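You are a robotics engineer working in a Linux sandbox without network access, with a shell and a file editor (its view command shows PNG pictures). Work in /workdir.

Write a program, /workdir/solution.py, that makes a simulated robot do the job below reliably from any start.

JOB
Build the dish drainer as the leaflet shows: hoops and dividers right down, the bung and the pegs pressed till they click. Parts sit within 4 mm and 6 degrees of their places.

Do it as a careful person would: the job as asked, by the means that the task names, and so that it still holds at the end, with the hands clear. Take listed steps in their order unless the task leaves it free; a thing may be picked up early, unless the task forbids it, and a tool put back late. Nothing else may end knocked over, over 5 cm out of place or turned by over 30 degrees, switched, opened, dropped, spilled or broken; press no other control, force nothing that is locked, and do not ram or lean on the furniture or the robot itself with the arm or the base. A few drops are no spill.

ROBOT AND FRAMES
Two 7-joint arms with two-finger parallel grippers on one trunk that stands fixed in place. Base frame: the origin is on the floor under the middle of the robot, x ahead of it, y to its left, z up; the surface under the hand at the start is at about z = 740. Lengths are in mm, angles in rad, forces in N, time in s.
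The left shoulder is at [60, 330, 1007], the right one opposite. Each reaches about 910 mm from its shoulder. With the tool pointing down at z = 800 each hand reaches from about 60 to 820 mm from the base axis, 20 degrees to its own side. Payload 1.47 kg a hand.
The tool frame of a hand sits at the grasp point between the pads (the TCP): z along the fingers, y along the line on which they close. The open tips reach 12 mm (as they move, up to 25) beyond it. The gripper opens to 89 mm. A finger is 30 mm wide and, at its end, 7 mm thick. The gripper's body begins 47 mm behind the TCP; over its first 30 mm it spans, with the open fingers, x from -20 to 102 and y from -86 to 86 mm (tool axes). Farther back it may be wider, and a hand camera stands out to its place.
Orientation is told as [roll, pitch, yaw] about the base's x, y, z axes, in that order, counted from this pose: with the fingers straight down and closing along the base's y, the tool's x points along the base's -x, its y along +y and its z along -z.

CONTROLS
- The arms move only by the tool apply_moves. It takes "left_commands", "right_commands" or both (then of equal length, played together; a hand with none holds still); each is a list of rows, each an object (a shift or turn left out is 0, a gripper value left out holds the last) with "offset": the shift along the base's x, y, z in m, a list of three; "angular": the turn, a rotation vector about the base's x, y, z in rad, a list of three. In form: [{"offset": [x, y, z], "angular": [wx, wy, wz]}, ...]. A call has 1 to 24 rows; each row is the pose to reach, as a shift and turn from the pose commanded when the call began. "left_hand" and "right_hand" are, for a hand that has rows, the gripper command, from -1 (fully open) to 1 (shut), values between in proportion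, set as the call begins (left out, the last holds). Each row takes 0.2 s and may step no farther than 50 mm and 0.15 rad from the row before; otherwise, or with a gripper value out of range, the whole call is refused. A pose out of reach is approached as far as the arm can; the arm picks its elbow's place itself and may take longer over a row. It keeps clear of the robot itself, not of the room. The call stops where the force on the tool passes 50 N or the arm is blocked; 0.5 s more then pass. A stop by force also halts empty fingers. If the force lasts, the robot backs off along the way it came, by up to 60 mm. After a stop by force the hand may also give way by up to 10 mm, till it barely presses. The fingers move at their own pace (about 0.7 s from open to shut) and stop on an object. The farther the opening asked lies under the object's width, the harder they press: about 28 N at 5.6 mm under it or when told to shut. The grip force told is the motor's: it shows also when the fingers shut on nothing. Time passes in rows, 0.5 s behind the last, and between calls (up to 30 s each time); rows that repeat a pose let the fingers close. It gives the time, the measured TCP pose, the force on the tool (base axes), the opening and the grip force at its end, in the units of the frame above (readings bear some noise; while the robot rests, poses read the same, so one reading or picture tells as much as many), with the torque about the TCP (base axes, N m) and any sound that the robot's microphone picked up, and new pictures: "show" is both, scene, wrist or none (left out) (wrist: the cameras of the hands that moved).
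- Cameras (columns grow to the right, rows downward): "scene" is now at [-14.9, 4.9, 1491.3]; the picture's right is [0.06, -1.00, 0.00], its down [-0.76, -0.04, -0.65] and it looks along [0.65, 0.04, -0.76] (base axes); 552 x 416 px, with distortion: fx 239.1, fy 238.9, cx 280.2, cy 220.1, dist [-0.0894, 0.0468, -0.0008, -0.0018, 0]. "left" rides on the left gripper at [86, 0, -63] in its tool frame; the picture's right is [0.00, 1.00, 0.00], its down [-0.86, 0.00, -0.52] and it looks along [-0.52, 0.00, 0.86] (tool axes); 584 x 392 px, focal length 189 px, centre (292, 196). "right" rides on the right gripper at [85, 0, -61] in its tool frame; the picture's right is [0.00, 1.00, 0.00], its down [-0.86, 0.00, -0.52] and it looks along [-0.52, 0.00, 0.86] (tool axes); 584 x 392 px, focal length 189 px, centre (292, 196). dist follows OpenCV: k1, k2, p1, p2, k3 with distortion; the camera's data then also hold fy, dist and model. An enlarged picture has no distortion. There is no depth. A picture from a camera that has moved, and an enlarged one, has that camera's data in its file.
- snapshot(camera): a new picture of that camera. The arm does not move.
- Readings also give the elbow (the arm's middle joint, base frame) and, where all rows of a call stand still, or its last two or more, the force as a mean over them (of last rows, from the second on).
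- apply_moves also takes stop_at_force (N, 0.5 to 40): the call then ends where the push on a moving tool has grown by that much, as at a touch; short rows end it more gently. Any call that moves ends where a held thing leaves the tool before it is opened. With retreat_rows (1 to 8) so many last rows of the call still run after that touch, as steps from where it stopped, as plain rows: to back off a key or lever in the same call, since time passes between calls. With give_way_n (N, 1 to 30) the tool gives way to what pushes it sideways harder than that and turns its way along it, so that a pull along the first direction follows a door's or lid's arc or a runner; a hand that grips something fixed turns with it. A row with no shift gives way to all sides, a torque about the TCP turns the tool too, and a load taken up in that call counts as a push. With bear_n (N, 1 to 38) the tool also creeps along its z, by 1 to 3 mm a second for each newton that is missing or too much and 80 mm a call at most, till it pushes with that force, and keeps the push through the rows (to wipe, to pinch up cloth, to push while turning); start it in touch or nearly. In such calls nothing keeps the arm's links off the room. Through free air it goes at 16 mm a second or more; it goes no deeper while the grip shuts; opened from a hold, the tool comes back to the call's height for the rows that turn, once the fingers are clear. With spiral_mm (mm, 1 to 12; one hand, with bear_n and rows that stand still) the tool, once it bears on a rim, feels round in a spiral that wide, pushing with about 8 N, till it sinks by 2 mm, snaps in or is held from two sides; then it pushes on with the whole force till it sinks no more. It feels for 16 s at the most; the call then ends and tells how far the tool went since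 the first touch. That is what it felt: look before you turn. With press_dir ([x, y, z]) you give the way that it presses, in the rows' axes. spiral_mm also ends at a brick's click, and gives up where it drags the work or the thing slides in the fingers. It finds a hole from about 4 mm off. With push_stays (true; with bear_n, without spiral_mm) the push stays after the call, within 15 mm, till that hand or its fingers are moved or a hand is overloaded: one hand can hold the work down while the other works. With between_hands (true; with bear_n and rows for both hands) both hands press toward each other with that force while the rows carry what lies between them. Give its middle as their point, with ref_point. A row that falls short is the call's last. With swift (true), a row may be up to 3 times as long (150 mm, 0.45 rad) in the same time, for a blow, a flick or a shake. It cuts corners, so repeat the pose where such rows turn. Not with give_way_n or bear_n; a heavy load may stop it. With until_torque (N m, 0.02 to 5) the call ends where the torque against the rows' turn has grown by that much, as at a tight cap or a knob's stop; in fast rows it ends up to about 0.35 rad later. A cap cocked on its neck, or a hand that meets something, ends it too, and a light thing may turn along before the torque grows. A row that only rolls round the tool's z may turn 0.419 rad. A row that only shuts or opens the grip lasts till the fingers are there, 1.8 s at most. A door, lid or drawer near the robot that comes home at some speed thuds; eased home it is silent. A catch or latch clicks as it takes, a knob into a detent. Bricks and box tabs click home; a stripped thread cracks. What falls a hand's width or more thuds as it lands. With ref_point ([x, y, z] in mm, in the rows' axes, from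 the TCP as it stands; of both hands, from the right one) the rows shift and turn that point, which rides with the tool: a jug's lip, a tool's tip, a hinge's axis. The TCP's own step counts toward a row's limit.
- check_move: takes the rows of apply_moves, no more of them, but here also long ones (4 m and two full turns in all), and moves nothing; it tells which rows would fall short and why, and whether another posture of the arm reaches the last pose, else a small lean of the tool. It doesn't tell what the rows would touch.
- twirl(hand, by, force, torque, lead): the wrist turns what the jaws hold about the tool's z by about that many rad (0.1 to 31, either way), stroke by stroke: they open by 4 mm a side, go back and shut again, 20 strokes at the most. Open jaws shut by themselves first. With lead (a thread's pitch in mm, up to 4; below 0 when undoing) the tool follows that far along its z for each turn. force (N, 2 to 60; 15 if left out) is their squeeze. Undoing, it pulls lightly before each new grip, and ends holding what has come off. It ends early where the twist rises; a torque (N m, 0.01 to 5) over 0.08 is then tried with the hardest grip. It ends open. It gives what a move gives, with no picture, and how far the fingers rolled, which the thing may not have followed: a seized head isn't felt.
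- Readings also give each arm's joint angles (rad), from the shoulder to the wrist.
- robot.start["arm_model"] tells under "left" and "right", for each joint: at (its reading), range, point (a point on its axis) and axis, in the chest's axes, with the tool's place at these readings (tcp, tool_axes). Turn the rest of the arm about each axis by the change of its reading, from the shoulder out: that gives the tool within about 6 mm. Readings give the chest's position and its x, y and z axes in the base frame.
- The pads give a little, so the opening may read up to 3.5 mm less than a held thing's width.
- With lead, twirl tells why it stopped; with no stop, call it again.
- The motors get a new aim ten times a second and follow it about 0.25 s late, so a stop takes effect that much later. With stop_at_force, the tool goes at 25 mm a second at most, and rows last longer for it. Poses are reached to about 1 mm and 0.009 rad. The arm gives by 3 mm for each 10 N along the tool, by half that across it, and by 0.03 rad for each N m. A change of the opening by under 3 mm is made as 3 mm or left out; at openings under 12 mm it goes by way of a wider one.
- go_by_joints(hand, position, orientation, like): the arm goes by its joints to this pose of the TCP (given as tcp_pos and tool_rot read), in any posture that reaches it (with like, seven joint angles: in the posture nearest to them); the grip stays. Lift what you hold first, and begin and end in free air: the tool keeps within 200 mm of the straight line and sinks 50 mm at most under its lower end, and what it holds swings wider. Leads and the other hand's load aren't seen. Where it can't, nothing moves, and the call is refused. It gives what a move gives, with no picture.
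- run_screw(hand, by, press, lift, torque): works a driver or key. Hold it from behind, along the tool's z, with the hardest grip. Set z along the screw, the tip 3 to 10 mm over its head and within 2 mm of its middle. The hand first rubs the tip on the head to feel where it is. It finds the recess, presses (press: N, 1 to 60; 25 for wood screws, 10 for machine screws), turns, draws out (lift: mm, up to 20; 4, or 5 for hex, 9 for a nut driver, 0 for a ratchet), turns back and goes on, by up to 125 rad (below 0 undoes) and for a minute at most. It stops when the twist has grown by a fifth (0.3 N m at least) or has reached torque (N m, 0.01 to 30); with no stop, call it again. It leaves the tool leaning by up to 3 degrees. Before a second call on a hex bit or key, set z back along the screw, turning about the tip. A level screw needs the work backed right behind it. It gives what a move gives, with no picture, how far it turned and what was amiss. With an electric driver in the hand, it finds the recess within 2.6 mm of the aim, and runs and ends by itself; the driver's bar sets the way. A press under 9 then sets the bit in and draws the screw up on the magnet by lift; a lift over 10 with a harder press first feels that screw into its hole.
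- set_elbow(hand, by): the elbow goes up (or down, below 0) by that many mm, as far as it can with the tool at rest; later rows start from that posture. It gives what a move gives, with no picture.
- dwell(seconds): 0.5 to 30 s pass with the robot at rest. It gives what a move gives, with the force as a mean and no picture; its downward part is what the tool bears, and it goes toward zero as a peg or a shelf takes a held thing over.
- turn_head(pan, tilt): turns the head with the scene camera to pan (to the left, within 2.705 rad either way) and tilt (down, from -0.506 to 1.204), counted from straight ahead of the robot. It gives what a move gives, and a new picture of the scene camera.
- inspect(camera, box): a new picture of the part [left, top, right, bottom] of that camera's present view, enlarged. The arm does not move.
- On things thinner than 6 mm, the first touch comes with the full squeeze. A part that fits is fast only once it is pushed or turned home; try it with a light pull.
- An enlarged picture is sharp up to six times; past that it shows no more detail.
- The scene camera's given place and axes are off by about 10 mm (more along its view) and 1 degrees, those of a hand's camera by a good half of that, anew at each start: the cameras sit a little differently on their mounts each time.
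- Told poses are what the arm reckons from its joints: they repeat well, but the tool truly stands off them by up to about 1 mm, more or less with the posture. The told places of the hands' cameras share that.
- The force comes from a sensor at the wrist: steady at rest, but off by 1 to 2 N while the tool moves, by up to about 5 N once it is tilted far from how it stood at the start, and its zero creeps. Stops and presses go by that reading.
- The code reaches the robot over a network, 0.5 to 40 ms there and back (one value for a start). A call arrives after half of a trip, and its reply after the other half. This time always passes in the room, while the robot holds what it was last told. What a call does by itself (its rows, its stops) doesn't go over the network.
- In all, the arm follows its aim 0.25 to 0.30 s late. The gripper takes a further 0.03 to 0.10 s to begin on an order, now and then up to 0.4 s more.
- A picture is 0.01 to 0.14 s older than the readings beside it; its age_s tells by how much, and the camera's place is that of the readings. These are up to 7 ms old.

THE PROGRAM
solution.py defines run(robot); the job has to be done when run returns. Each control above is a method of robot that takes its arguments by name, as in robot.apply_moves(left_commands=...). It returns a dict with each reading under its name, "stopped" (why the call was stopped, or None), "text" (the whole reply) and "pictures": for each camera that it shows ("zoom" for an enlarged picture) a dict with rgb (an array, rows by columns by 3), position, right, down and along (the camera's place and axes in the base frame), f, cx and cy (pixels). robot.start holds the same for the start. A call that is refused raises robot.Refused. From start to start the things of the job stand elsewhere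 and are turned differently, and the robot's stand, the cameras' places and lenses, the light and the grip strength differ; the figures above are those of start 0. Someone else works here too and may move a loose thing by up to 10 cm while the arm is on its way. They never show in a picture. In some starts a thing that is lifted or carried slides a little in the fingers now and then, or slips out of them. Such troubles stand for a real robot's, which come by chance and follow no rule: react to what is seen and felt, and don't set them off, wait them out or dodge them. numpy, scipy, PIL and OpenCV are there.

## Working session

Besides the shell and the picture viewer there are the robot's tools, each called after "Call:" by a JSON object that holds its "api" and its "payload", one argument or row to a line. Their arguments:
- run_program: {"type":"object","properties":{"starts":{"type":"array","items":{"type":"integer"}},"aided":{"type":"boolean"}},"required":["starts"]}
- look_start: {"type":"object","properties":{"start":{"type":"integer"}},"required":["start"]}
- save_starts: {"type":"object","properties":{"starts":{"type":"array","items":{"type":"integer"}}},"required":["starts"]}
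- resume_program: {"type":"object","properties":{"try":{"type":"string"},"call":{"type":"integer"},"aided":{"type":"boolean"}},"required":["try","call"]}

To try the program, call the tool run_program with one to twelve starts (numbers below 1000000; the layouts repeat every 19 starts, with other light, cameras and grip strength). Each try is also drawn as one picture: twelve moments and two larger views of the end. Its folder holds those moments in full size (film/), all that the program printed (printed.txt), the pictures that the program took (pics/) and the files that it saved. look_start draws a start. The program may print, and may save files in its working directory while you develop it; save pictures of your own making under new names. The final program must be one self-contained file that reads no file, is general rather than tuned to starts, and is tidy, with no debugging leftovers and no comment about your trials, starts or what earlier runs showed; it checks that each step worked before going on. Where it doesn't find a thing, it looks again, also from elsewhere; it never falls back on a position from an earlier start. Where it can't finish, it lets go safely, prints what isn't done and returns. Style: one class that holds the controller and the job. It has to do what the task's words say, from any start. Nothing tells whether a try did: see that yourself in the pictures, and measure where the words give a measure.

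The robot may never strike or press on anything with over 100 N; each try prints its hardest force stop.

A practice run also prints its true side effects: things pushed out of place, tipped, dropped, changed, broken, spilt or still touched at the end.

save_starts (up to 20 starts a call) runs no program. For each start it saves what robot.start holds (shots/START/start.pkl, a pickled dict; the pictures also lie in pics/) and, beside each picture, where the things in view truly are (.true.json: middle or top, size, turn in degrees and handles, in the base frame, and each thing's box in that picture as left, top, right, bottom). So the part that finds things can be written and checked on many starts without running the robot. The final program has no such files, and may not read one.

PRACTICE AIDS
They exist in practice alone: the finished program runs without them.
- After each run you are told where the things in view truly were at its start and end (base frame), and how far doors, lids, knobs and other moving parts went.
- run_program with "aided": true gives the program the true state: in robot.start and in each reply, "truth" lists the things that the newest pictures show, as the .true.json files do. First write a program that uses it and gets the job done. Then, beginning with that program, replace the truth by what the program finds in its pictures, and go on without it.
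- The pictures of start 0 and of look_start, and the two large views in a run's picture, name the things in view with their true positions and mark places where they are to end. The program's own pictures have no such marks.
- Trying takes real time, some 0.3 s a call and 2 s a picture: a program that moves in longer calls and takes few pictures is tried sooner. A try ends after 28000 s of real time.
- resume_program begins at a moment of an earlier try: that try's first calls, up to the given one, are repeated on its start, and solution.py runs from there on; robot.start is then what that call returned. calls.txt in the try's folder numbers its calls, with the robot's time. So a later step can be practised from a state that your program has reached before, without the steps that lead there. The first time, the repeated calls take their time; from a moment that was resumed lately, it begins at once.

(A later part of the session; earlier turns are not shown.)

```bash
cd /workdir/dev && ls && wc -l src/*.py && cat src/a_geometry.py
```

```text
ba0.py
ba1.pkl
ba1.py
ba2.py
build.py
col.py
devtail.py
dump.py
e1.py
e2.py
e3.py
e4.py
ed.py
fit0.py
kin0.py
m3.py
meas.py
meas2.py
mont.py
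pano.py
reach0.py
reach1.py
replay.py
room.py
sol.py
src
t_cal.py
t_moves.py
t_survey.py
truth.py
xlib.py
  252 src/a_geometry.py
  260 src/b_vision.py
  638 src/c_job.py
 1150 total
"""Builds the dish drainer in the leaflet's order: bung, hoops, caddy, dividers, pegs.

Parts are found by fitting their outlines to the pictures. Poses are 4 x 4 matrices in mm. A part's frame
sits in the middle of its foot, z up and x across its flat side; the base's frame sits on its deck.
"""
from itertools import product
from types import SimpleNamespace as Item

import cv2
import numpy as np
from scipy.spatial.transform import Rotation

X, Y, Z = np.eye(3)
SIDE = {"left": 1, "right": -1}
TABLE_LEVEL = 740.0
DOWN = np.diag([-1.0, 1.0, -1.0, 1.0])


# ---------------------------------------------------------------- poses

def shift(*offset):
    pose = np.eye(4)
    pose[:3, 3] = np.hstack(offset)
    return pose


def turn(vector):
    pose = np.eye(4)
    pose[:3, :3] = cv2.Rodrigues(np.asarray(vector, float))[0]
    return pose


def turn_between(start, end):
    return Rotation.from_matrix(end[:3, :3] @ start[:3, :3].T).as_rotvec()


def apply(pose, points):
    return points @ pose[:3, :3].T + pose[:3, 3]


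def inverse(pose):
    return np.linalg.inv(pose)


def norm(vectors):
    return np.linalg.norm(vectors, axis=-1)


def unit(vectors):
    return vectors / (norm(vectors)[..., None] + 1e-9)


def dot(a, b):
    return (a * b).sum(-1)


def wrap(angle):
    return (angle + np.pi) % (2 * np.pi) - np.pi


def ramp(value, low, high):
    return np.clip((value - low) / (high - low), 0, 1)


def swing(start, end):
    """The shortest turn, as a vector, that takes one direction to another."""
    axis = np.cross(start, end)
    return unit(axis) * np.arctan2(norm(axis), start @ end)


def tool_pose(position, heading, tilt=0.0):
    """Fingers down and leaning toward the heading by tilt; the camera is on the heading's side."""
    return shift(position) @ turn(Z * (heading + np.pi)) @ DOWN @ turn(Y * tilt)


def among(item, items):
    return any(item is other for other in items)


def without(items, *left_out):
    return [item for item in items if not among(item, left_out)]


# ---------------------------------------------------------------- shapes

def ring(radius, height=0.0):
    angles = np.linspace(0, 2 * np.pi, 24, endpoint=False)
    return np.c_[radius * np.cos(angles), radius * np.sin(angles), np.full(24, height)]


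def lathe(*profile):
    return np.concatenate([ring(radius, height) for radius, height in profile])


def box(x, y, z):
    """Low and high corner; a single number is a half width."""
    return np.array([span if np.ndim(span) else (-span, span) for span in (x, y, z)], float).T


def corners(bounds):
    return np.array(list(product(*bounds.T)))


def skin(boxes, step=7.0):
    """Points on the faces of boxes."""
    points = []
    for low, high in boxes:
        axes = [np.linspace(a, b, int((b - a) / step) + 2) for a, b in zip(low, high)]
        grid = np.stack(np.meshgrid(*axes), -1).reshape(-1, 3)
        points.append(grid[((grid == low) | (grid == high)).any(1)])
    return np.concatenate(points)


def hoop_solids():
    bend = [apply(shift(0, 20, 67.3) @ turn(X * angle), ring(5.9) + 25 * Y) for angle in np.linspace(0, np.pi / 2, 5)]
    half = [lathe((3.5, 0), (5.9, 4)) + 45 * Y] + bend
    rings = half + [points * (1, -1, 1) for points in half[::-1]]
    return [np.r_[a, b] for a, b in zip(rings, rings[1:])]


def shape(colour, solids, boxes, marks=(), **more):
    """Convex solids give the outline, marks are dark openings, boxes stand in for the bulk."""
    bulk = np.array(boxes)
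    middle = (bulk[:, 0].min(0) + bulk[:, 1].max(0)) / 2
    return Item(colour=colour, solids=solids, marks=list(marks), boxes=bulk, skin=skin(bulk), middle=middle, **more)


HOOP_PLACES = [(-118 + 34 * k, 42) for k in range(5)]
PEG_PLACES = [(-118 + 64 * k, -70) for k in range(4)]
DRAIN_PLACE = (122, -70)
BASE_HEIGHT = 22.0
BOARD_HEIGHT = 12.0

SHAPES = {
    "base": shape(
        "dark",
        [ring(6.25) + (x, y + side, 0) for x, y in HOOP_PLACES for side in (-45, 45)]
        + [lathe((4.15, 0), (4.15, 12)) + (x, y, 0) for x, y in PEG_PLACES] + [ring(9.15) + (*DRAIN_PLACE, 0)],
        [box(150, 110, (-BASE_HEIGHT, 0)), box((67, 133), (-16, 100), (0, 13))]
        + [box(x, 110, (0, 7)) for x in ((-150, -146), (146, 150))]
        + [box(150, y, (0, 7)) for y in ((-110, -106), (106, 110))]),
    "bung": shape(
        "dark", [lathe((8, 0), (9, 1.5), (9, 10)), lathe((15, 10), (15, 14)), lathe((8, 14), (8, 28), (6, 30))],
        [box(14, 14, (0, 14)), box(8, 8, (14, 30))], round=True, height=30),
    "hoop": shape(
        "teal", hoop_solids(),
        [box(6, (-51, -39), (0, 78)), box(6, (39, 51), (0, 78)), box(6, 46, (78, 98))], round=False, height=98),
    "caddy": shape(
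        "dark", [corners(box(27.2, 52.1, (0, 80)))], [box(27.2, 52.1, (0, 80))],
        marks=[corners(box(24.7, 49.6, (80, 80)))], round=False, height=80),
    "divider": shape(
        "orange", [np.r_[corners(box(2, 23.5, (0, 76))), corners(box(2, 13, (76, 96)))]],
        [box(2, 23.5, (0, 84)), box(2, 18, (84, 96))], round=False, height=96),
    "peg": shape(
        "yellow", [lathe((9.7, 0), (9.7, 11.3), (7.4, 20.8)), lathe((7.4, 20.8), (7.4, 97.5), (4, 103))],
        [box(9.5, 9.5, (0, 18)), box(7.4, 7.4, (18, 103))], round=True, height=103),
    "rack": shape(None, [], [box(22, (-58, -32), (0, 24)), box(22, (32, 58), (0, 24))]),
    "holder": shape(None, [], [box(7, 29, (0, 16))]),
    "leaflet": shape(None, [], [box((0, 4), 230, (0, 290))]),
}


def thing(kind, pose):
    return Item(kind=kind, shape=SHAPES[kind], pose=pose)


def middle_of(part):
    return apply(part.pose, part.shape.middle)


def bulk_of(things):
    return np.concatenate([apply(each.pose, each.shape.skin) for each in things])


# ---------------------------------------------------------------- arm and gripper

def shoulder(hand):
    return np.array([60.0, 330.0 * SIDE[hand], 1007.0])


def joint_angles(hand, poses):
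    """Elbow-up joint angles for tool poses, and which of the poses lie comfortably within reach."""
    poses = np.reshape(poses, (-1, 4, 4))
    tool_x, tool_z = poses[:, :3, 0], poses[:, :3, 2]
    flange = poses[:, :3, 3] - 247 * tool_z - shoulder(hand)
    upper, fore = np.hypot(52.5, 293), np.hypot(77.5, 342.5)
    crank = -unit(flange - dot(flange, tool_z)[:, None] * tool_z)
    for _ in range(20):
        wrist = flange + 76 * crank
        out = unit(wrist * (1, 1, 0))
        bend = np.arccos(np.clip((dot(wrist, wrist) - upper ** 2 - fore ** 2) / (2 * upper * fore), -1, 1))
        lean = np.arctan2(dot(wrist, out), wrist[:, 2]) - np.arctan2(fore * np.sin(bend), upper + fore * np.cos(bend))
        q2, q4 = lean - 0.1773, bend + 0.3998
        forearm = out * np.sin(q2 + q4)[:, None] + Z * np.cos(q2 + q4)[:, None]
        change = -unit(forearm - dot(forearm, tool_z)[:, None] * tool_z) - crank
        crank = unit(crank + 0.7 * change)
    across = np.cross(Z, out)
    q1 = np.arctan2(out[:, 1], out[:, 0])
    q5 = np.arctan2(dot(tool_z, across), dot(tool_z, np.cross(across, forearm)))
    q6 = np.arccos(np.clip(dot(forearm, tool_z), -1, 1))
    q7 = np.arctan2(-dot(tool_x, np.cross(tool_z, crank)), -dot(tool_x, crank))
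    side = -SIDE[hand]
    angles = np.c_[side * q1, q2, 0 * q1, q4, side * q5, q6, side * q7]
    easy = (norm(change) < 0.01) & (q4 > 0.72) & (q4 < 2.95) & (abs(q5) < 2.0) & (q6 > 0.25) & (abs(q7) < 2.85)
    return angles, easy


def finger_reach(gap):
    """How far the fingertips stand out beyond the tool point."""
    return np.sqrt(55 ** 2 - (gap / 2 - 9) ** 2) - 30.5


def gripper_boxes(gap):
    """The four boxes of the fingers, then those of the linkage, the body and the camera."""
    tip, half = finger_reach(gap), gap / 2
    sided = [(15, (half, half + 6.5), (tip - 17, tip)), (15, (half, half + 11.5), (tip - 38, tip - 17)),
             (17, (half, half + 20), (tip - 50, tip - 38)), (18, (0, max(half + 38, 50)), (-62, tip - 50))]
    boxes = [box(x, sorted(side * np.array(y)), z) for x, y, z in sided for side in (-1, 1)]
    return np.array(boxes + [box(28, 52, (-75, -47)), box(40, 52, (-250, -75)), box((-62, -38), 22, (-150, -65)),
                             box((70, 110), 20, (-90, -47)), box((28, 90), 10, (-105, -75))])


def clearance(pose, boxes, points):
    """The least distance from boxes at a pose to any of the points."""
    local = apply(inverse(pose), points)
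    local = local[((local > boxes[:, 0].min(0) - 40) & (local < boxes[:, 1].max(0) + 40)).all(1)][:, None]
    outside = np.maximum(np.maximum(boxes[:, 0] - local, local - boxes[:, 1]), 0)
    return norm(outside).min(initial=40.0)


def lowest(pose, boxes):
    up = pose[2, :3]
    return pose[2, 3] + np.minimum(boxes[:, 0] * up, boxes[:, 1] * up).sum(1).min()


def glide(hand, start, end):
    """Poses one row apart on a straight line, eased at both ends, turning the way the wrist can."""
    def split(pose):
        lean = swing(-Z, pose[:3, 2])
        camera = turn(-lean)[:3, :3] @ pose[:3, 0]
        out = pose[:3, 3] - 247 * pose[:3, 2] - shoulder(hand)
        bearing = np.arctan2(out[1], out[0])
        return np.r_[pose[:3, 3], lean, bearing + wrap(np.arctan2(camera[1], camera[0]) - bearing)]

    a, b = split(start), split(end)
    change = b - a
    rows = int(max(norm(change[:3]) / 42, (norm(change[3:6]) + abs(change[6])) / 0.125)) + 1
    speed = np.convolve(np.ones(rows), np.ones(3 if rows > 1 else 1))
    states = a + np.outer(np.cumsum(speed) / speed.sum(), change)
    return [shift(state[:3]) @ turn(state[3:6]) @ tool_pose(0 * Z, state[6]) for state in states]
```

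```bash
cd /workdir/dev && cat src/b_vision.py
```

```text
# ---------------------------------------------------------------- pictures

def project(view, points):
    local = apply(inverse(view.pose), points)
    return view.f * local[..., :2] / np.maximum(local[..., 2:], 1.0) + view.centre


def onto_level(view, pixels, height):
    """Where the rays through pixels meet a level plane."""
    rays = np.c_[(pixels - view.centre) / view.f, np.ones(len(pixels))] @ view.pose[:3, :3].T
    return view.pose[:3, 3] + rays * ((height - view.pose[2, 3]) / np.minimum(rays[:, 2:], -1e-3))


def sample(image, pixels):
    pixels = (pixels - 0.5).astype(np.float32)
    return cv2.remap(image, pixels[..., 0], pixels[..., 1], cv2.INTER_LINEAR, borderMode=cv2.BORDER_REPLICATE)


def in_picture(view, pixels):
    return ((pixels > 3) & (pixels < np.array(view.image.shape[1::-1]) - 3)).all(-1)


def stitch(pictures):
    """Joins enlarged pictures of one camera, given from left to right, into one."""
    f = min(picture["f"] for picture in pictures)
    centres = np.array([(picture["cx"], picture["cy"]) for picture in pictures])
    scales = np.array([[f / picture["f"]] for picture in pictures])
    lows = -centres * scales
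    highs = lows + scales * [picture["rgb"].shape[1::-1] for picture in pictures]
    centre = -np.array([lows[0, 0], lows[:, 1].max()])
    size = int(highs[-1, 0] + centre[0]), int(highs[:, 1].min() + centre[1])
    rgb = np.zeros((size[1], size[0], 3), np.uint8)
    for picture, low, (scale,) in zip(pictures, lows + centre, scales):
        placing = np.c_[scale * np.eye(2), low + (scale - 1) / 2]
        left = max(int(low[0]), 0)
        rgb[:, left:] = cv2.warpAffine(picture["rgb"], placing, size, borderMode=cv2.BORDER_REPLICATE)[:, left:]
    return dict(pictures[0], rgb=rgb, f=f, cx=centre[0], cy=centre[1])


def white_of(rgb):
    """The colour of the bright surfaces in a picture."""
    pixels = cv2.blur(rgb, (3, 3))[::3, ::3].reshape(-1, 3).astype(float)
    brightness = pixels.mean(1)
    low, high = np.percentile(brightness, (85, 97))
    return np.median(pixels[(brightness >= low) & (brightness <= high)], 0)


def likeness(colour, rgb):
    """From 0 to 1, how much white-balanced pixels look like a part of that colour."""
    red, green, blue = np.moveaxis(np.log(rgb + 0.02), -1, 0)
    if colour == "teal":
        return ramp(np.minimum(green, blue) - red, 0.2, 0.55)
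    if colour == "orange":
        return ramp(red - green, 0.4, 0.62)
    if colour == "yellow":
        return ramp(green - blue, 0.5, 0.9) * ramp(green - red, -0.6, -0.45)
    return ramp(-rgb.mean(-1), -0.62, -0.42) * ramp(-abs(red - blue + 0.08), -0.42, -0.28)


def outline(view, solids, spacing):
    """Points on the common outline of convex solids, and the outward normals there in the picture."""
    points, normals, sides = [], [], []
    for solid in solids:
        pixels = project(view, solid)
        order = cv2.convexHull(pixels.astype(np.float32), returnPoints=False)[:, 0]
        following = np.roll(order, -1)
        edges = pixels[following] - pixels[order]
        outward = unit(edges[:, ::-1] * (1, -1))
        lengths = np.r_[0, np.cumsum(norm(edges))]
        along = np.linspace(0, lengths[-1], int(lengths[-1] / spacing) + 4, endpoint=False) + 1e-6
        edge = np.clip(np.searchsorted(lengths, along + lengths[-1] / len(along) / 2) - 1, 0, len(order) - 1)
        share = (along + lengths[-1] / len(along) / 2 - lengths[edge]) / (np.diff(lengths)[edge] + 1e-9)
        points.append(solid[order[edge]] + share[:, None] * (solid[following[edge]] - solid[order[edge]]))
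        normals.append(outward[edge])
        sides.append(np.c_[outward, -dot(outward, pixels[order])])
    points, normals = np.concatenate(points), np.concatenate(normals)
    beyond = np.c_[project(view, points) + 0.3 * normals, np.ones(len(points))] @ np.concatenate(sides).T
    firsts = np.cumsum([0] + [len(each) for each in sides[:-1]])
    bare = (np.maximum.reduceat(beyond, firsts, axis=1) > 0).all(1)
    return points[bare], normals[bare]


def hidden(view, points, colour, others):
    """Which points are covered by other things, or lie in front of one of their own colour."""
    covered = np.zeros(len(points), bool)
    for other in others + view.robot:
        into = inverse(other.pose)
        eye = apply(into, view.pose[:3, 3])
        rays = (apply(into, points) - eye)[:, None] + 1e-9
        margin = 0.0 if other.kind == "base" else 0.8
        low = (other.shape.boxes[:, 0] - margin - eye) / rays
        high = (other.shape.boxes[:, 1] + margin - eye) / rays
        enter, leave = np.minimum(low, high).max(-1), np.maximum(low, high).min(-1)
        alike = other.shape.colour == colour and other.kind != "base"
        covered |= ((enter < leave) & (enter > 0) & (enter < (np.inf if alike else 0.998))).any(1)
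    return covered


def sight(view, part, others, reach):
    """Looks for the part's edges within reach (mm) of where its pose puts them."""
    colour = part.shape.colour
    pixels_per_mm = view.f / norm(middle_of(part) - view.pose[:3, 3])
    layers = [part.shape.solids]
    if part.shape.marks and apply(inverse(part.pose), view.pose[:3, 3])[2] > part.shape.height + 10:
        layers.append(part.shape.marks)
    traced = [outline(view, [apply(part.pose, solid) for solid in layer], max(2.5, 2.0 * pixels_per_mm))
              for layer in layers]
    points, normals = (np.concatenate(each) for each in zip(*traced))
    pixels = project(view, points)
    shown = in_picture(view, pixels) & ~hidden(view, points, colour, without(others, part))
    seen = Item(view=view, part=part, total=len(points), shown=int(shown.sum()),
                local=np.zeros((0, 3)), normals=np.zeros((0, 2)), edges=np.zeros((0, 2)))
    if not seen.shown:
        return seen
    points, normals, pixels = points[shown], normals[shown], pixels[shown]
    span = max(1.5, reach * pixels_per_mm)
    steps = np.arange(-int(2 * span) - 7, int(2 * span) + 8) / 2
    strips = sample(view.image, pixels[:, None] + normals[:, None] * steps[:, None])
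    inner, outer = strips[:, :-6], strips[:, 6:]
    if colour == "dark":
        contrast = np.log((outer.mean(-1) + 0.1) / (inner.mean(-1) + 0.1)) / 0.6 * (inner.mean(-1) < 0.75)
    else:
        contrast = likeness(colour, inner) - likeness(colour, outer)
    slope = norm(strips[:, 4:-2] - strips[:, 2:-4]) ** 2
    steps = steps[3:-3]
    merit = (contrast > 0.3) * np.minimum(contrast, 1) * slope ** 0.25 * np.exp(-(steps / span) ** 2)
    best = merit[:, 4:-4].argmax(1) + 4
    rows = np.arange(len(best))
    around = best[:, None] + np.arange(-3, 4)
    weights = slope[rows[:, None], around] + 1e-9
    offsets = dot(weights, steps[around]) / weights.sum(1)
    found = merit[rows, best] > 0
    seen.local = apply(inverse(part.pose), points[found])
    seen.normals, seen.edges = normals[found], (pixels + normals * offsets[:, None])[found]
    return seen


def misfit(seen):
    """Per edge: its distance from the outline (mm), that distance's noise and gradient, and the outline point."""
    points = apply(seen.part.pose, seen.local)
    local = apply(inverse(seen.view.pose), points)
    mm_per_pixel = local[:, 2] / seen.view.f
    error = dot(project(seen.view, points) - seen.edges, seen.normals) * mm_per_pixel
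    gradient = np.c_[seen.normals, -dot(seen.normals, local[:, :2]) / local[:, 2]] @ seen.view.pose[:3, :3].T
    return error, np.hypot(0.15, 0.3 * mm_per_pixel), gradient, points


def agreeing(seen):
    """How many edges lie on the outline."""
    error, noise = misfit(seen)[:2]
    return int((abs(error) < 0.3 + 2.5 * noise).sum())


def freedom(members, frame, sigma):
    """Lets things or views move together in a frame (None: each in its own), held back by sigma (mm, rad)."""
    return Item(members=members, frame=frame, sigma=np.array(sigma, float), moved=np.zeros(6))


def adjust(sightings, freedoms, slack):
    """Moves what is free so that the outlines meet the edges; errors beyond slack (mm) count less."""
    hold = np.concatenate([each.sigma for each in freedoms]) ** -2.0
    for _ in range(3):
        matrix = np.diag(hold)
        pull = -hold * np.concatenate([each.moved for each in freedoms])
        for seen in sightings:
            error, noise, gradient, points = misfit(seen)
            levers = np.zeros((len(error), len(freedoms), 6))
            for (k, free), (member, sign) in product(enumerate(freedoms), ((seen.part, 1), (seen.view, -1))):
                if among(member, free.members):
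                    frame = member.pose if free.frame is None else free.frame
                    along = gradient @ frame[:3, :3]
                    levers[:, k] = sign * np.c_[along, np.cross(apply(inverse(frame), points), along)]
            levers = levers.reshape(len(error), len(hold))
            weight = 1 / (4 * noise ** 2) / (1 + (error / (slack + noise)) ** 2)
            # Blur makes a whole outline look a little too wide or too narrow; that share is left out.
            swell, firmness = weight @ levers, weight.sum() + 1 / 0.25 ** 2
            matrix += levers.T @ (levers * weight[:, None]) - np.outer(swell, swell) / firmness
            pull -= levers.T @ (error * weight) - swell * (weight @ error) / firmness
        for free, step in zip(freedoms, np.linalg.solve(matrix, pull).reshape(-1, 6)):
            free.moved += step
            motion = shift(step[:3]) @ turn(step[3:])
            for member in free.members:
                frame = member.pose if free.frame is None else free.frame
                member.pose = frame @ motion @ inverse(frame) @ member.pose


def fit(views, parts, freedoms, others, reach=8.0):
    """Fits the parts to the views, from coarse to fine, and returns the last sightings."""
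    while True:
        sightings = [sight(view, part, parts + without(others, *parts), reach) for view in views for part in parts]
        adjust(sightings, freedoms, reach / 5)
        if reach < 1.0:
            return sightings
        reach *= 0.62


def support(sightings, part, view=None):
    """The share of the part's uncovered outline that the pictures bear out; less if little of it shows."""
    own = [seen for seen in sightings if seen.part is part and (view is None or seen.view is view)]
    return max(agreeing(seen) / max(seen.shown, 0.15 * seen.total, 1) for seen in own)


def colour_map(view, kind, known):
    """How much each pixel looks like that kind of thing; one half where a look-alike or the robot is known to be."""
    colour = SHAPES[kind].colour
    if kind == "base":
        grey = view.image.mean(-1) + 0.1
        size = int(30 * view.f / (view.pose[2, 3] - TABLE_LEVEL)) | 1
        result = ramp(cv2.morphologyEx(grey, cv2.MORPH_CLOSE, np.ones((size, size))) / grey, 1.15, 1.5)
    else:
        result = likeness(colour, view.image)
    result = np.ascontiguousarray(result, np.float32)
    for other in [each for each in known if each.shape.colour == colour] + view.robot:
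        for solid in other.shape.solids or [corners(bounds) for bounds in other.shape.boxes]:
            points = apply(other.pose, solid)
            if apply(inverse(view.pose), points)[:, 2].min() > 10:
                hull = cv2.convexHull(project(view, points).astype(np.int32))
                cv2.fillConvexPoly(result, hull, 0.5)
                cv2.polylines(result, [hull], True, 0.5, 3)
    return result


def search(view, maps, group, attitudes, centre, span, step=2.0):
    """Slides the outline of a group of things, in each attitude, over a level square round centre.

    The group's poses count from its middle. Returns the best score and pose for each attitude.
    """
    traces = []
    for attitude in attitudes:
        marks = []
        for each in group:
            pose = shift(centre) @ attitude @ each.pose
            points, normals = outline(view, [apply(pose, solid) for solid in each.shape.solids], 2 * step * view.f
                                      / norm(centre - view.pose[:3, 3]))
            scale = view.f / norm(points - view.pose[:3, 3])[:, None]
            pair = [onto_level(view, project(view, points) + mm * scale * normals, centre[2]) for mm in (-2.0, 3.5)]
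            marks.append([np.rint((side - centre)[:, :2] / step).astype(int) for side in pair])
        traces.append(marks)
    slide = int(span / step)
    extent = min(max(abs(side).max() for marks in traces for pair in marks for side in pair), 250)
    line = np.arange(-extent - slide, extent + slide + 1) * step
    pixels = project(view, centre + line[:, None, None] * X + line[None, :, None] * Y)
    windows = {}
    for kind, image in maps.items():
        patch = np.where(in_picture(view, pixels), sample(image, pixels), 0.5).astype(np.float32)
        patch = cv2.GaussianBlur(patch, (0, 0), 0.7)
        windows[kind] = np.lib.stride_tricks.sliding_window_view(patch, (2 * slide + 1,) * 2)
    results = []
    for attitude, marks in zip(attitudes, traces):
        scores = 0
        for each, pair in zip(group, marks):
            inside, outside = (windows[each.kind][tuple(np.clip(side + extent, 0, 2 * extent).T)].sum(0)
                               for side in pair)
            scores = scores + (inside - outside) / sum(len(pair[0]) for pair in marks)
        peaks = (scores == cv2.dilate(scores, np.ones((11, 11)))) & (scores > max(0.15, 0.5 * scores.max()))
        results += [(scores[i, j], shift(centre + np.array([i - slide, j - slide, 0]) * step) @ attitude)
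                    for i, j in np.argwhere(peaks)]
    return sorted(results, key=lambda result: -result[0])
```

```bash
cd /workdir/dev && sed -n 1,330p src/c_job.py
```

```text
# ---------------------------------------------------------------- the job

def handling(width, hold, depth, floor, lift, entry, hover, clicks=False):
    """How a part is handled, in mm.

    width: between the pads. hold: height of the point that they pinch; depth: its place along the fingers;
    floor: the height that they must stay above. lift: the rise that frees the part from its stand.
    entry, hover: heights over its seat at which it is just clear, and from which the seat can be seen.
    """
    return Item(width=width, hold=hold, depth=depth, floor=floor, lift=lift, entry=entry, hover=hover, clicks=clicks)


HANDLING = {
    "bung": handling(16, 24, 12, 15.5, 36, 13, 32, clicks=True),
    "hoop": handling(11.8, 92.3, 12, 60, 40, 19, 36),
    "caddy": handling(54.4, 66, 10, 40, 45, 16, 26),
    "divider": handling(4, 88, 16, 79, 36, 79, 88),
    "peg": handling(14.8, 88, 6, 50, 52, 15, 40, clicks=True),
}
TILTS = np.radians([0, 8, 15, -15, 22, 30, -30, 37, 44, -44])
CAMERA_MOUNT = shift(86, 0, -63) @ turn(-Y * 0.544) @ turn(Z * np.pi / 2)
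WORK_MIDDLE = np.array([630.0, 40.0, 770.0])
STILL = {"offset": [0.0, 0.0, 0.0]}


def seats():
    """The places to fill, in the leaflet's order; those of the dividers count from the caddy."""
    places = [("bung", shift(DRAIN_PLACE, -10))] + [("hoop", shift(place, -16)) for place in HOOP_PLACES]
    places += [("caddy", shift(100, 42, 0))] + [("divider", shift(0, y, 4) @ turn(Z * np.pi / 2)) for y in (-17, 17)]
    places += [("peg", shift(place, 0)) for place in PEG_PLACES]
    return [Item(kind=kind, local=local, part=None) for kind, local in places]


def grasp_pose(kind, tilt):
    """The tool in the part's frame, closing across the part and leaning about the closing line."""
    way = HANDLING[kind]
    room = (way.hold - way.floor - 15 * abs(np.sin(tilt))) / np.cos(tilt)
    return tool_pose(Z * way.hold, np.pi / 2, tilt) @ shift(-Z * max(way.depth, finger_reach(way.width) - room))


def like_turns(kind):
    """Turns about its own axis that leave a part as it is."""
    count = 24 if SHAPES[kind].round else 2
    return [turn(Z * 2 * np.pi * k / count) for k in range(count)]


def nearest_seating(seat, part):
    """The seat's pose, turned about its axis as near to the part's own turn as its shape allows."""
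    local = inverse(seat) @ part.pose
    angle = np.arctan2(local[1, 0] - local[0, 1], local[0, 0] + local[1, 1])
    return seat @ turn(Z * (angle if part.shape.round else np.pi * np.round(angle / np.pi)))


def stand_under(part):
    """The stand that an upright hoop or divider comes in, as a list of one or none."""
    upright = shift(part.pose[:3, 3]) @ turn(Z * np.arctan2(part.pose[1, 0], part.pose[0, 0]))
    return [thing(stand, upright) for kind, stand in (("hoop", "rack"), ("divider", "holder")) if kind == part.kind]


def within_reach(hand, pose):
    """The pose, drawn in toward the shoulder as far as the arm needs."""
    inward = unit((shoulder(hand) - pose[:3, 3]) * (1, 1, 0))
    options = [shift(inward * distance) @ pose for distance in range(0, 300, 6)]
    return options[int(np.argmax(joint_angles(hand, options)[1]))]


def raised(hand, pose, level):
    return pose if pose[2, 3] > level - 1 else within_reach(hand, shift(Z * (level - pose[2, 3])) @ pose)


def aloft(hand, pose):
    return raised(hand, pose, TABLE_LEVEL + 250)


def parking_pose(hand):
    return tool_pose((220, 385 * SIDE[hand], 1110), 0.0)


class DrainerJob:
    """Moves the arms, keeps track of the kit and builds the drainer. A step that fails raises RuntimeError."""

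    def __init__(self, robot):
        self.robot = robot
        self.reading = robot.start
        self.cameras = dict(robot.start["pictures"])
        self.mounts = {"left": CAMERA_MOUNT, "right": CAMERA_MOUNT, "scene": np.eye(4)}
        self.tints = {}
        self.base = None
        self.seats = seats()
        self.loose = []
        self.fixtures = []
        self.held = None

    # ------------------------------------------------------------ state

    def tool(self, hand):
        pose = shift(self.reading[f"{hand}_tcp_pos"])
        pose[:3, :3] = Rotation.from_euler("xyz", self.reading[f"{hand}_tool_rot"]).as_matrix()
        return pose @ DOWN

    def gap(self, hand):
        return self.reading[f"{hand}_finger_gap"]

    def force(self, hand):
        return np.array(self.reading[f"{hand}_wrist_force"])

    def fitted(self, *kinds):
        return [seat.part for seat in self.seats if seat.part and (seat.kind in kinds or not kinds)]

    def open_seats(self, kind):
        return [seat for seat in self.seats if seat.kind == kind and not seat.part]

    def seat_pose(self, seat):
        carrier = self.fitted("caddy")[0] if seat.kind == "divider" else self.base
        return carrier.pose @ seat.local

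    def things(self):
        return [self.base] + self.fitted() + self.loose + self.fixtures

    def board_level(self):
        return self.base.pose[2, 3] - BASE_HEIGHT

    # ------------------------------------------------------------ motion

    def command(self, hand, rows, **options):
        self.reading = self.robot.apply_moves(**{f"{hand}_commands": rows}, **options)
        if self.held and self.held.hand == hand:
            self.held.part.pose = self.tool(hand) @ self.held.in_hand
        return self.reading["stopped"]

    def follow(self, hand, poses, **options):
        """Sends the tool through poses, counted from where it truly is. Returns why it stopped, if it did."""
        for first in range(0, len(poses), 24):
            start = self.tool(hand)
            rows = [{"offset": ((pose[:3, 3] - start[:3, 3]) / 1000).tolist(),
                     "angular": turn_between(start, pose).tolist()} for pose in poses[first:first + 24]]
            stopped = self.command(hand, rows, **options)
            if stopped:
                return stopped
        return None

    def move(self, hand, pose):
        """A short straight move through free air."""
        stopped = self.follow(hand, glide(hand, self.tool(hand), pose))
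        if stopped:
            raise RuntimeError(f"the {hand} hand was stopped: {stopped}")

    def feel(self, hand, pose, force):
        """A slow straight move that ends at a touch. Returns the way left."""
        start = self.tool(hand)
        rows = int(norm(pose[:3, 3] - start[:3, 3]) / 5) + 1
        change, swivel = pose[:3, 3] - start[:3, 3], turn_between(start, pose)
        rows = min(rows, 24)
        self.follow(hand, [shift(start[:3, 3] + change * share) @ turn(swivel * share) @ shift(-start[:3, 3]) @ start
                           for share in np.arange(1, rows + 1) / rows], stop_at_force=force)
        return norm(pose[:3, 3] - self.tool(hand)[:3, 3])

    def fingers(self, hand, gap):
        if abs(self.gap(hand) - gap) > 2:
            self.command(hand, [STILL], **{f"{hand}_hand": float(np.clip(1 - 2 * gap / 89, -1, 1))})

    def route(self, hand, end):
        """Rows that rise as far as needed, cross over and come down at the end pose."""
        start, points = self.tool(hand), bulk_of(self.things()) if self.base else np.zeros((0, 3))
        bodies = [(np.eye(4), gripper_boxes(self.gap(hand)))]
        if self.held and self.held.hand == hand:
            bodies.append((self.held.in_hand, self.held.part.shape.boxes))

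        def room(poses):
            return min(min(clearance(pose @ local, boxes, points), lowest(pose @ local, boxes) - TABLE_LEVEL - 12)
                       for pose in poses for local, boxes in bodies)

        near_ends = min(4.0, room([start, end]) - 1)
        for level in min(start[2, 3], end[2, 3]) + np.arange(0, 300, 15):
            high = [raised(hand, pose, level) for pose in (start, end)]
            across = glide(hand, *high)
            up = [] if high[0] is start else glide(hand, start, high[0]) + high[:1]
            down = [] if high[1] is end else high[1:] + glide(hand, high[1], end)
            if room(high + across) >= 18 and room([start] + up + down) >= near_ends:
                return up + across + down
        raise RuntimeError(f"the {hand} hand has no free way")

    def travel(self, hand, end):
        start = self.tool(hand)
        if norm(end[:3, 3] - start[:3, 3]) > 3 or norm(turn_between(start, end)) > 0.03:
            stopped = self.follow(hand, self.route(hand, end) + [end, end])
            if stopped:
                raise RuntimeError(f"the {hand} hand was stopped: {stopped}")

    def parked(self, hand):
        return norm(self.tool(hand)[:3, 3] - parking_pose(hand)[:3, 3]) < 10

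    def swing_over(self, hand, end):
        """Takes an empty hand high over a pose by its joints, into the elbow-up posture that the plans count on."""
        self.travel(hand, aloft(hand, self.tool(hand)))
        pose = aloft(hand, end)
        try:
            self.reading = self.robot.go_by_joints(
                hand=hand, position=pose[:3, 3].tolist(), like=joint_angles(hand, pose)[0][0].tolist(),
                orientation=Rotation.from_matrix((pose @ DOWN)[:3, :3]).as_euler("xyz").tolist())
        except self.robot.Refused:
            self.travel(hand, pose)

    def approach(self, hand, end):
        """Brings an empty hand to a pose over the kit, with the other one out of the way."""
        self.park(*(other for other in SIDE if other != hand))
        if self.parked(hand) or abs(self.reading[f"{hand}_joint angles"][2]) > 1.0:
            self.swing_over(hand, end)
        self.travel(hand, end)

    def park(self, *hands):
        for hand in hands:
            if self.parked(hand):
                continue
            if self.held and self.held.hand == hand:
                attitude = shift(-self.tool(hand)[:3, 3]) @ self.tool(hand)
                self.travel(hand, shift(parking_pose(hand)[:3, 3]) @ attitude)
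            else:
                self.swing_over(hand, parking_pose(hand))

    # ------------------------------------------------------------ looking

    def camera_pose(self, camera, picture):
        if camera in SIDE:
            return self.tool(camera) @ self.mounts[camera]
        pose = shift(picture["position"])
        pose[:3, :3] = Rotation.from_matrix(np.c_[picture["right"], picture["down"], picture["along"]]).as_matrix()
        return pose @ self.mounts[camera]

    def view_of(self, camera, picture):
        white = white_of(picture["rgb"])
        tint = self.tints.setdefault(camera, white / white.mean())
        robot = []
        for hand in SIDE:
            tool, elbow = self.tool(hand), np.array(self.reading[f"{hand}_elbow"])
            forearm = apply(tool, -247 * Z) - elbow
            for pose, colour, boxes in ((tool, "dark", gripper_boxes(self.gap(hand))),
                                        (shift(elbow) @ turn(swing(Z, forearm)), None,
                                         box(50, 50, (0, norm(forearm)))[None])):
                robot.append(Item(kind="robot", pose=pose, shape=Item(colour=colour, solids=[], boxes=boxes)))
        return Item(camera=camera, pose=self.camera_pose(camera, picture), f=picture["f"], robot=robot,
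                    centre=np.array([picture["cx"], picture["cy"]]),
                    image=(picture["rgb"] / (tint * white.mean())).astype(np.float32))

    def pixels_of(self, camera, points):
        """Where points lie in a camera's whole picture, and that picture's size."""
        whole = self.cameras[camera]
        frame = Item(pose=self.camera_pose(camera, whole), f=whole["f"], centre=np.array([whole["cx"], whole["cy"]]))
        return project(frame, points), np.array(whole["rgb"].shape[1::-1])

    def enlarge(self, camera, middle, half, size):
        half = np.minimum(half, size / 2)
        middle = np.clip(middle, half, size - half)
        bounds = np.rint(np.r_[middle - half, middle + half]).astype(int).tolist()
        return self.robot.inspect(camera=camera, box=bounds)["pictures"]["zoom"]

    def look(self, camera, points, margin=15.0):
        """An enlarged view that just holds the points, with a margin (mm)."""
        pixels, size = self.pixels_of(camera, (points[:, None] + margin * np.r_[np.eye(3), -np.eye(3)]).reshape(-1, 3))
        low, high = np.clip(pixels.min(0), 0, size), np.clip(pixels.max(0), 0, size)
        half = size * max(((high - low) / size).max(), 1 / 6) / 2
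        return self.view_of(camera, self.enlarge(camera, (low + high) / 2, half, size))

    def overview(self):
        """The whole work area, joined from three enlarged pictures of the scene camera."""
        middle, size = self.pixels_of("scene", WORK_MIDDLE)
        half = self.cameras["scene"]["f"] * 0.26 * size / size[1]
        tiles = [self.enlarge("scene", middle + (k * 1.2 * half[0], 0), half, size) for k in (-1, 0, 1)]
        return self.view_of("scene", stitch(tiles))

    # ------------------------------------------------------------ the base

    def base_points(self):
        return apply(self.base.pose, corners(box(130, 95, (0, 12))))

    def base_freedom(self, play):
        return freedom([self.base] + self.fitted(), self.base.pose, (play, play, 0.2, 0.001, 0.001, play / 120))

    def base_marks(self):
        """What sits tight on the base and so tells its place."""
        return [self.base] + self.fitted("bung", "peg")

    def search_base(self, view, centres, span, turns):
        """Sets the base, with all that is on it, where the view shows it best."""
        riders = [self.base] + self.fitted()
        group = [thing(each.kind, inverse(self.base.pose) @ each.pose) for each in riders]
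        maps = {each.kind: colour_map(view, each.kind, []) for each in group}
        attitude = shift(-self.base.pose[:3, 3]) @ self.base.pose
        attitudes = [turn(Z * angle) @ attitude for angle in turns]
        found = [result for centre in centres for result in search(view, maps, group, attitudes, centre, span, 3.0)[:1]]
        if not found:
            return False
        pose = max(found, key=lambda result: result[0])[1]
        for rider, each in zip(riders, group):
            rider.pose = pose @ each.pose
        return True

    def base_in_place(self, view, reach=5.0):
        """Corrects the base's pose by a little; false, and no change, if the view doesn't bear it out."""
        riders = [self.base] + self.fitted()
        poses = [each.pose for each in riders]
        sightings = fit([view], self.base_marks(), [self.base_freedom(3.0)], riders, reach)
        if sum(map(agreeing, sightings)) > 0.55 * max(sum(seen.shown for seen in sightings), 40):
            return True
        for rider, pose in zip(riders, poses):
            rider.pose = pose
        return False

    def find_base(self, view):
        if self.base is None:
            self.base = thing("base", shift(WORK_MIDDLE[:2], TABLE_LEVEL + BOARD_HEIGHT + BASE_HEIGHT))
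        elif self.base_in_place(view):
            return
        last = self.base.pose[:3, 3].copy()
        if self.fitted():
            centres = [last + (x, y, 0) for x, y in product((-60, 60), repeat=2)]
            found = self.search_base(view, centres, 66, np.radians(np.arange(-45, 46, 3)))
        else:
            found = self.search_base(view, [last], 260, np.radians(np.arange(0, 360, 3)))
        if not (found and self.base_in_place(view, 8.0)):
            raise RuntimeError("the base is not to be seen")

    def calibrate(self):
        """Finds how the cameras truly sit, from views of the base's holes and studs."""
        sightings, freedoms = [], []
        for camera in ("left", "right", "scene"):
            views = []
            for view in self.calibration_views(camera):
                reckoned = self.base.pose
                self.search_base(view, [reckoned[:3, 3]], 48, np.radians([-4, -2, 0, 2, 4]))
```

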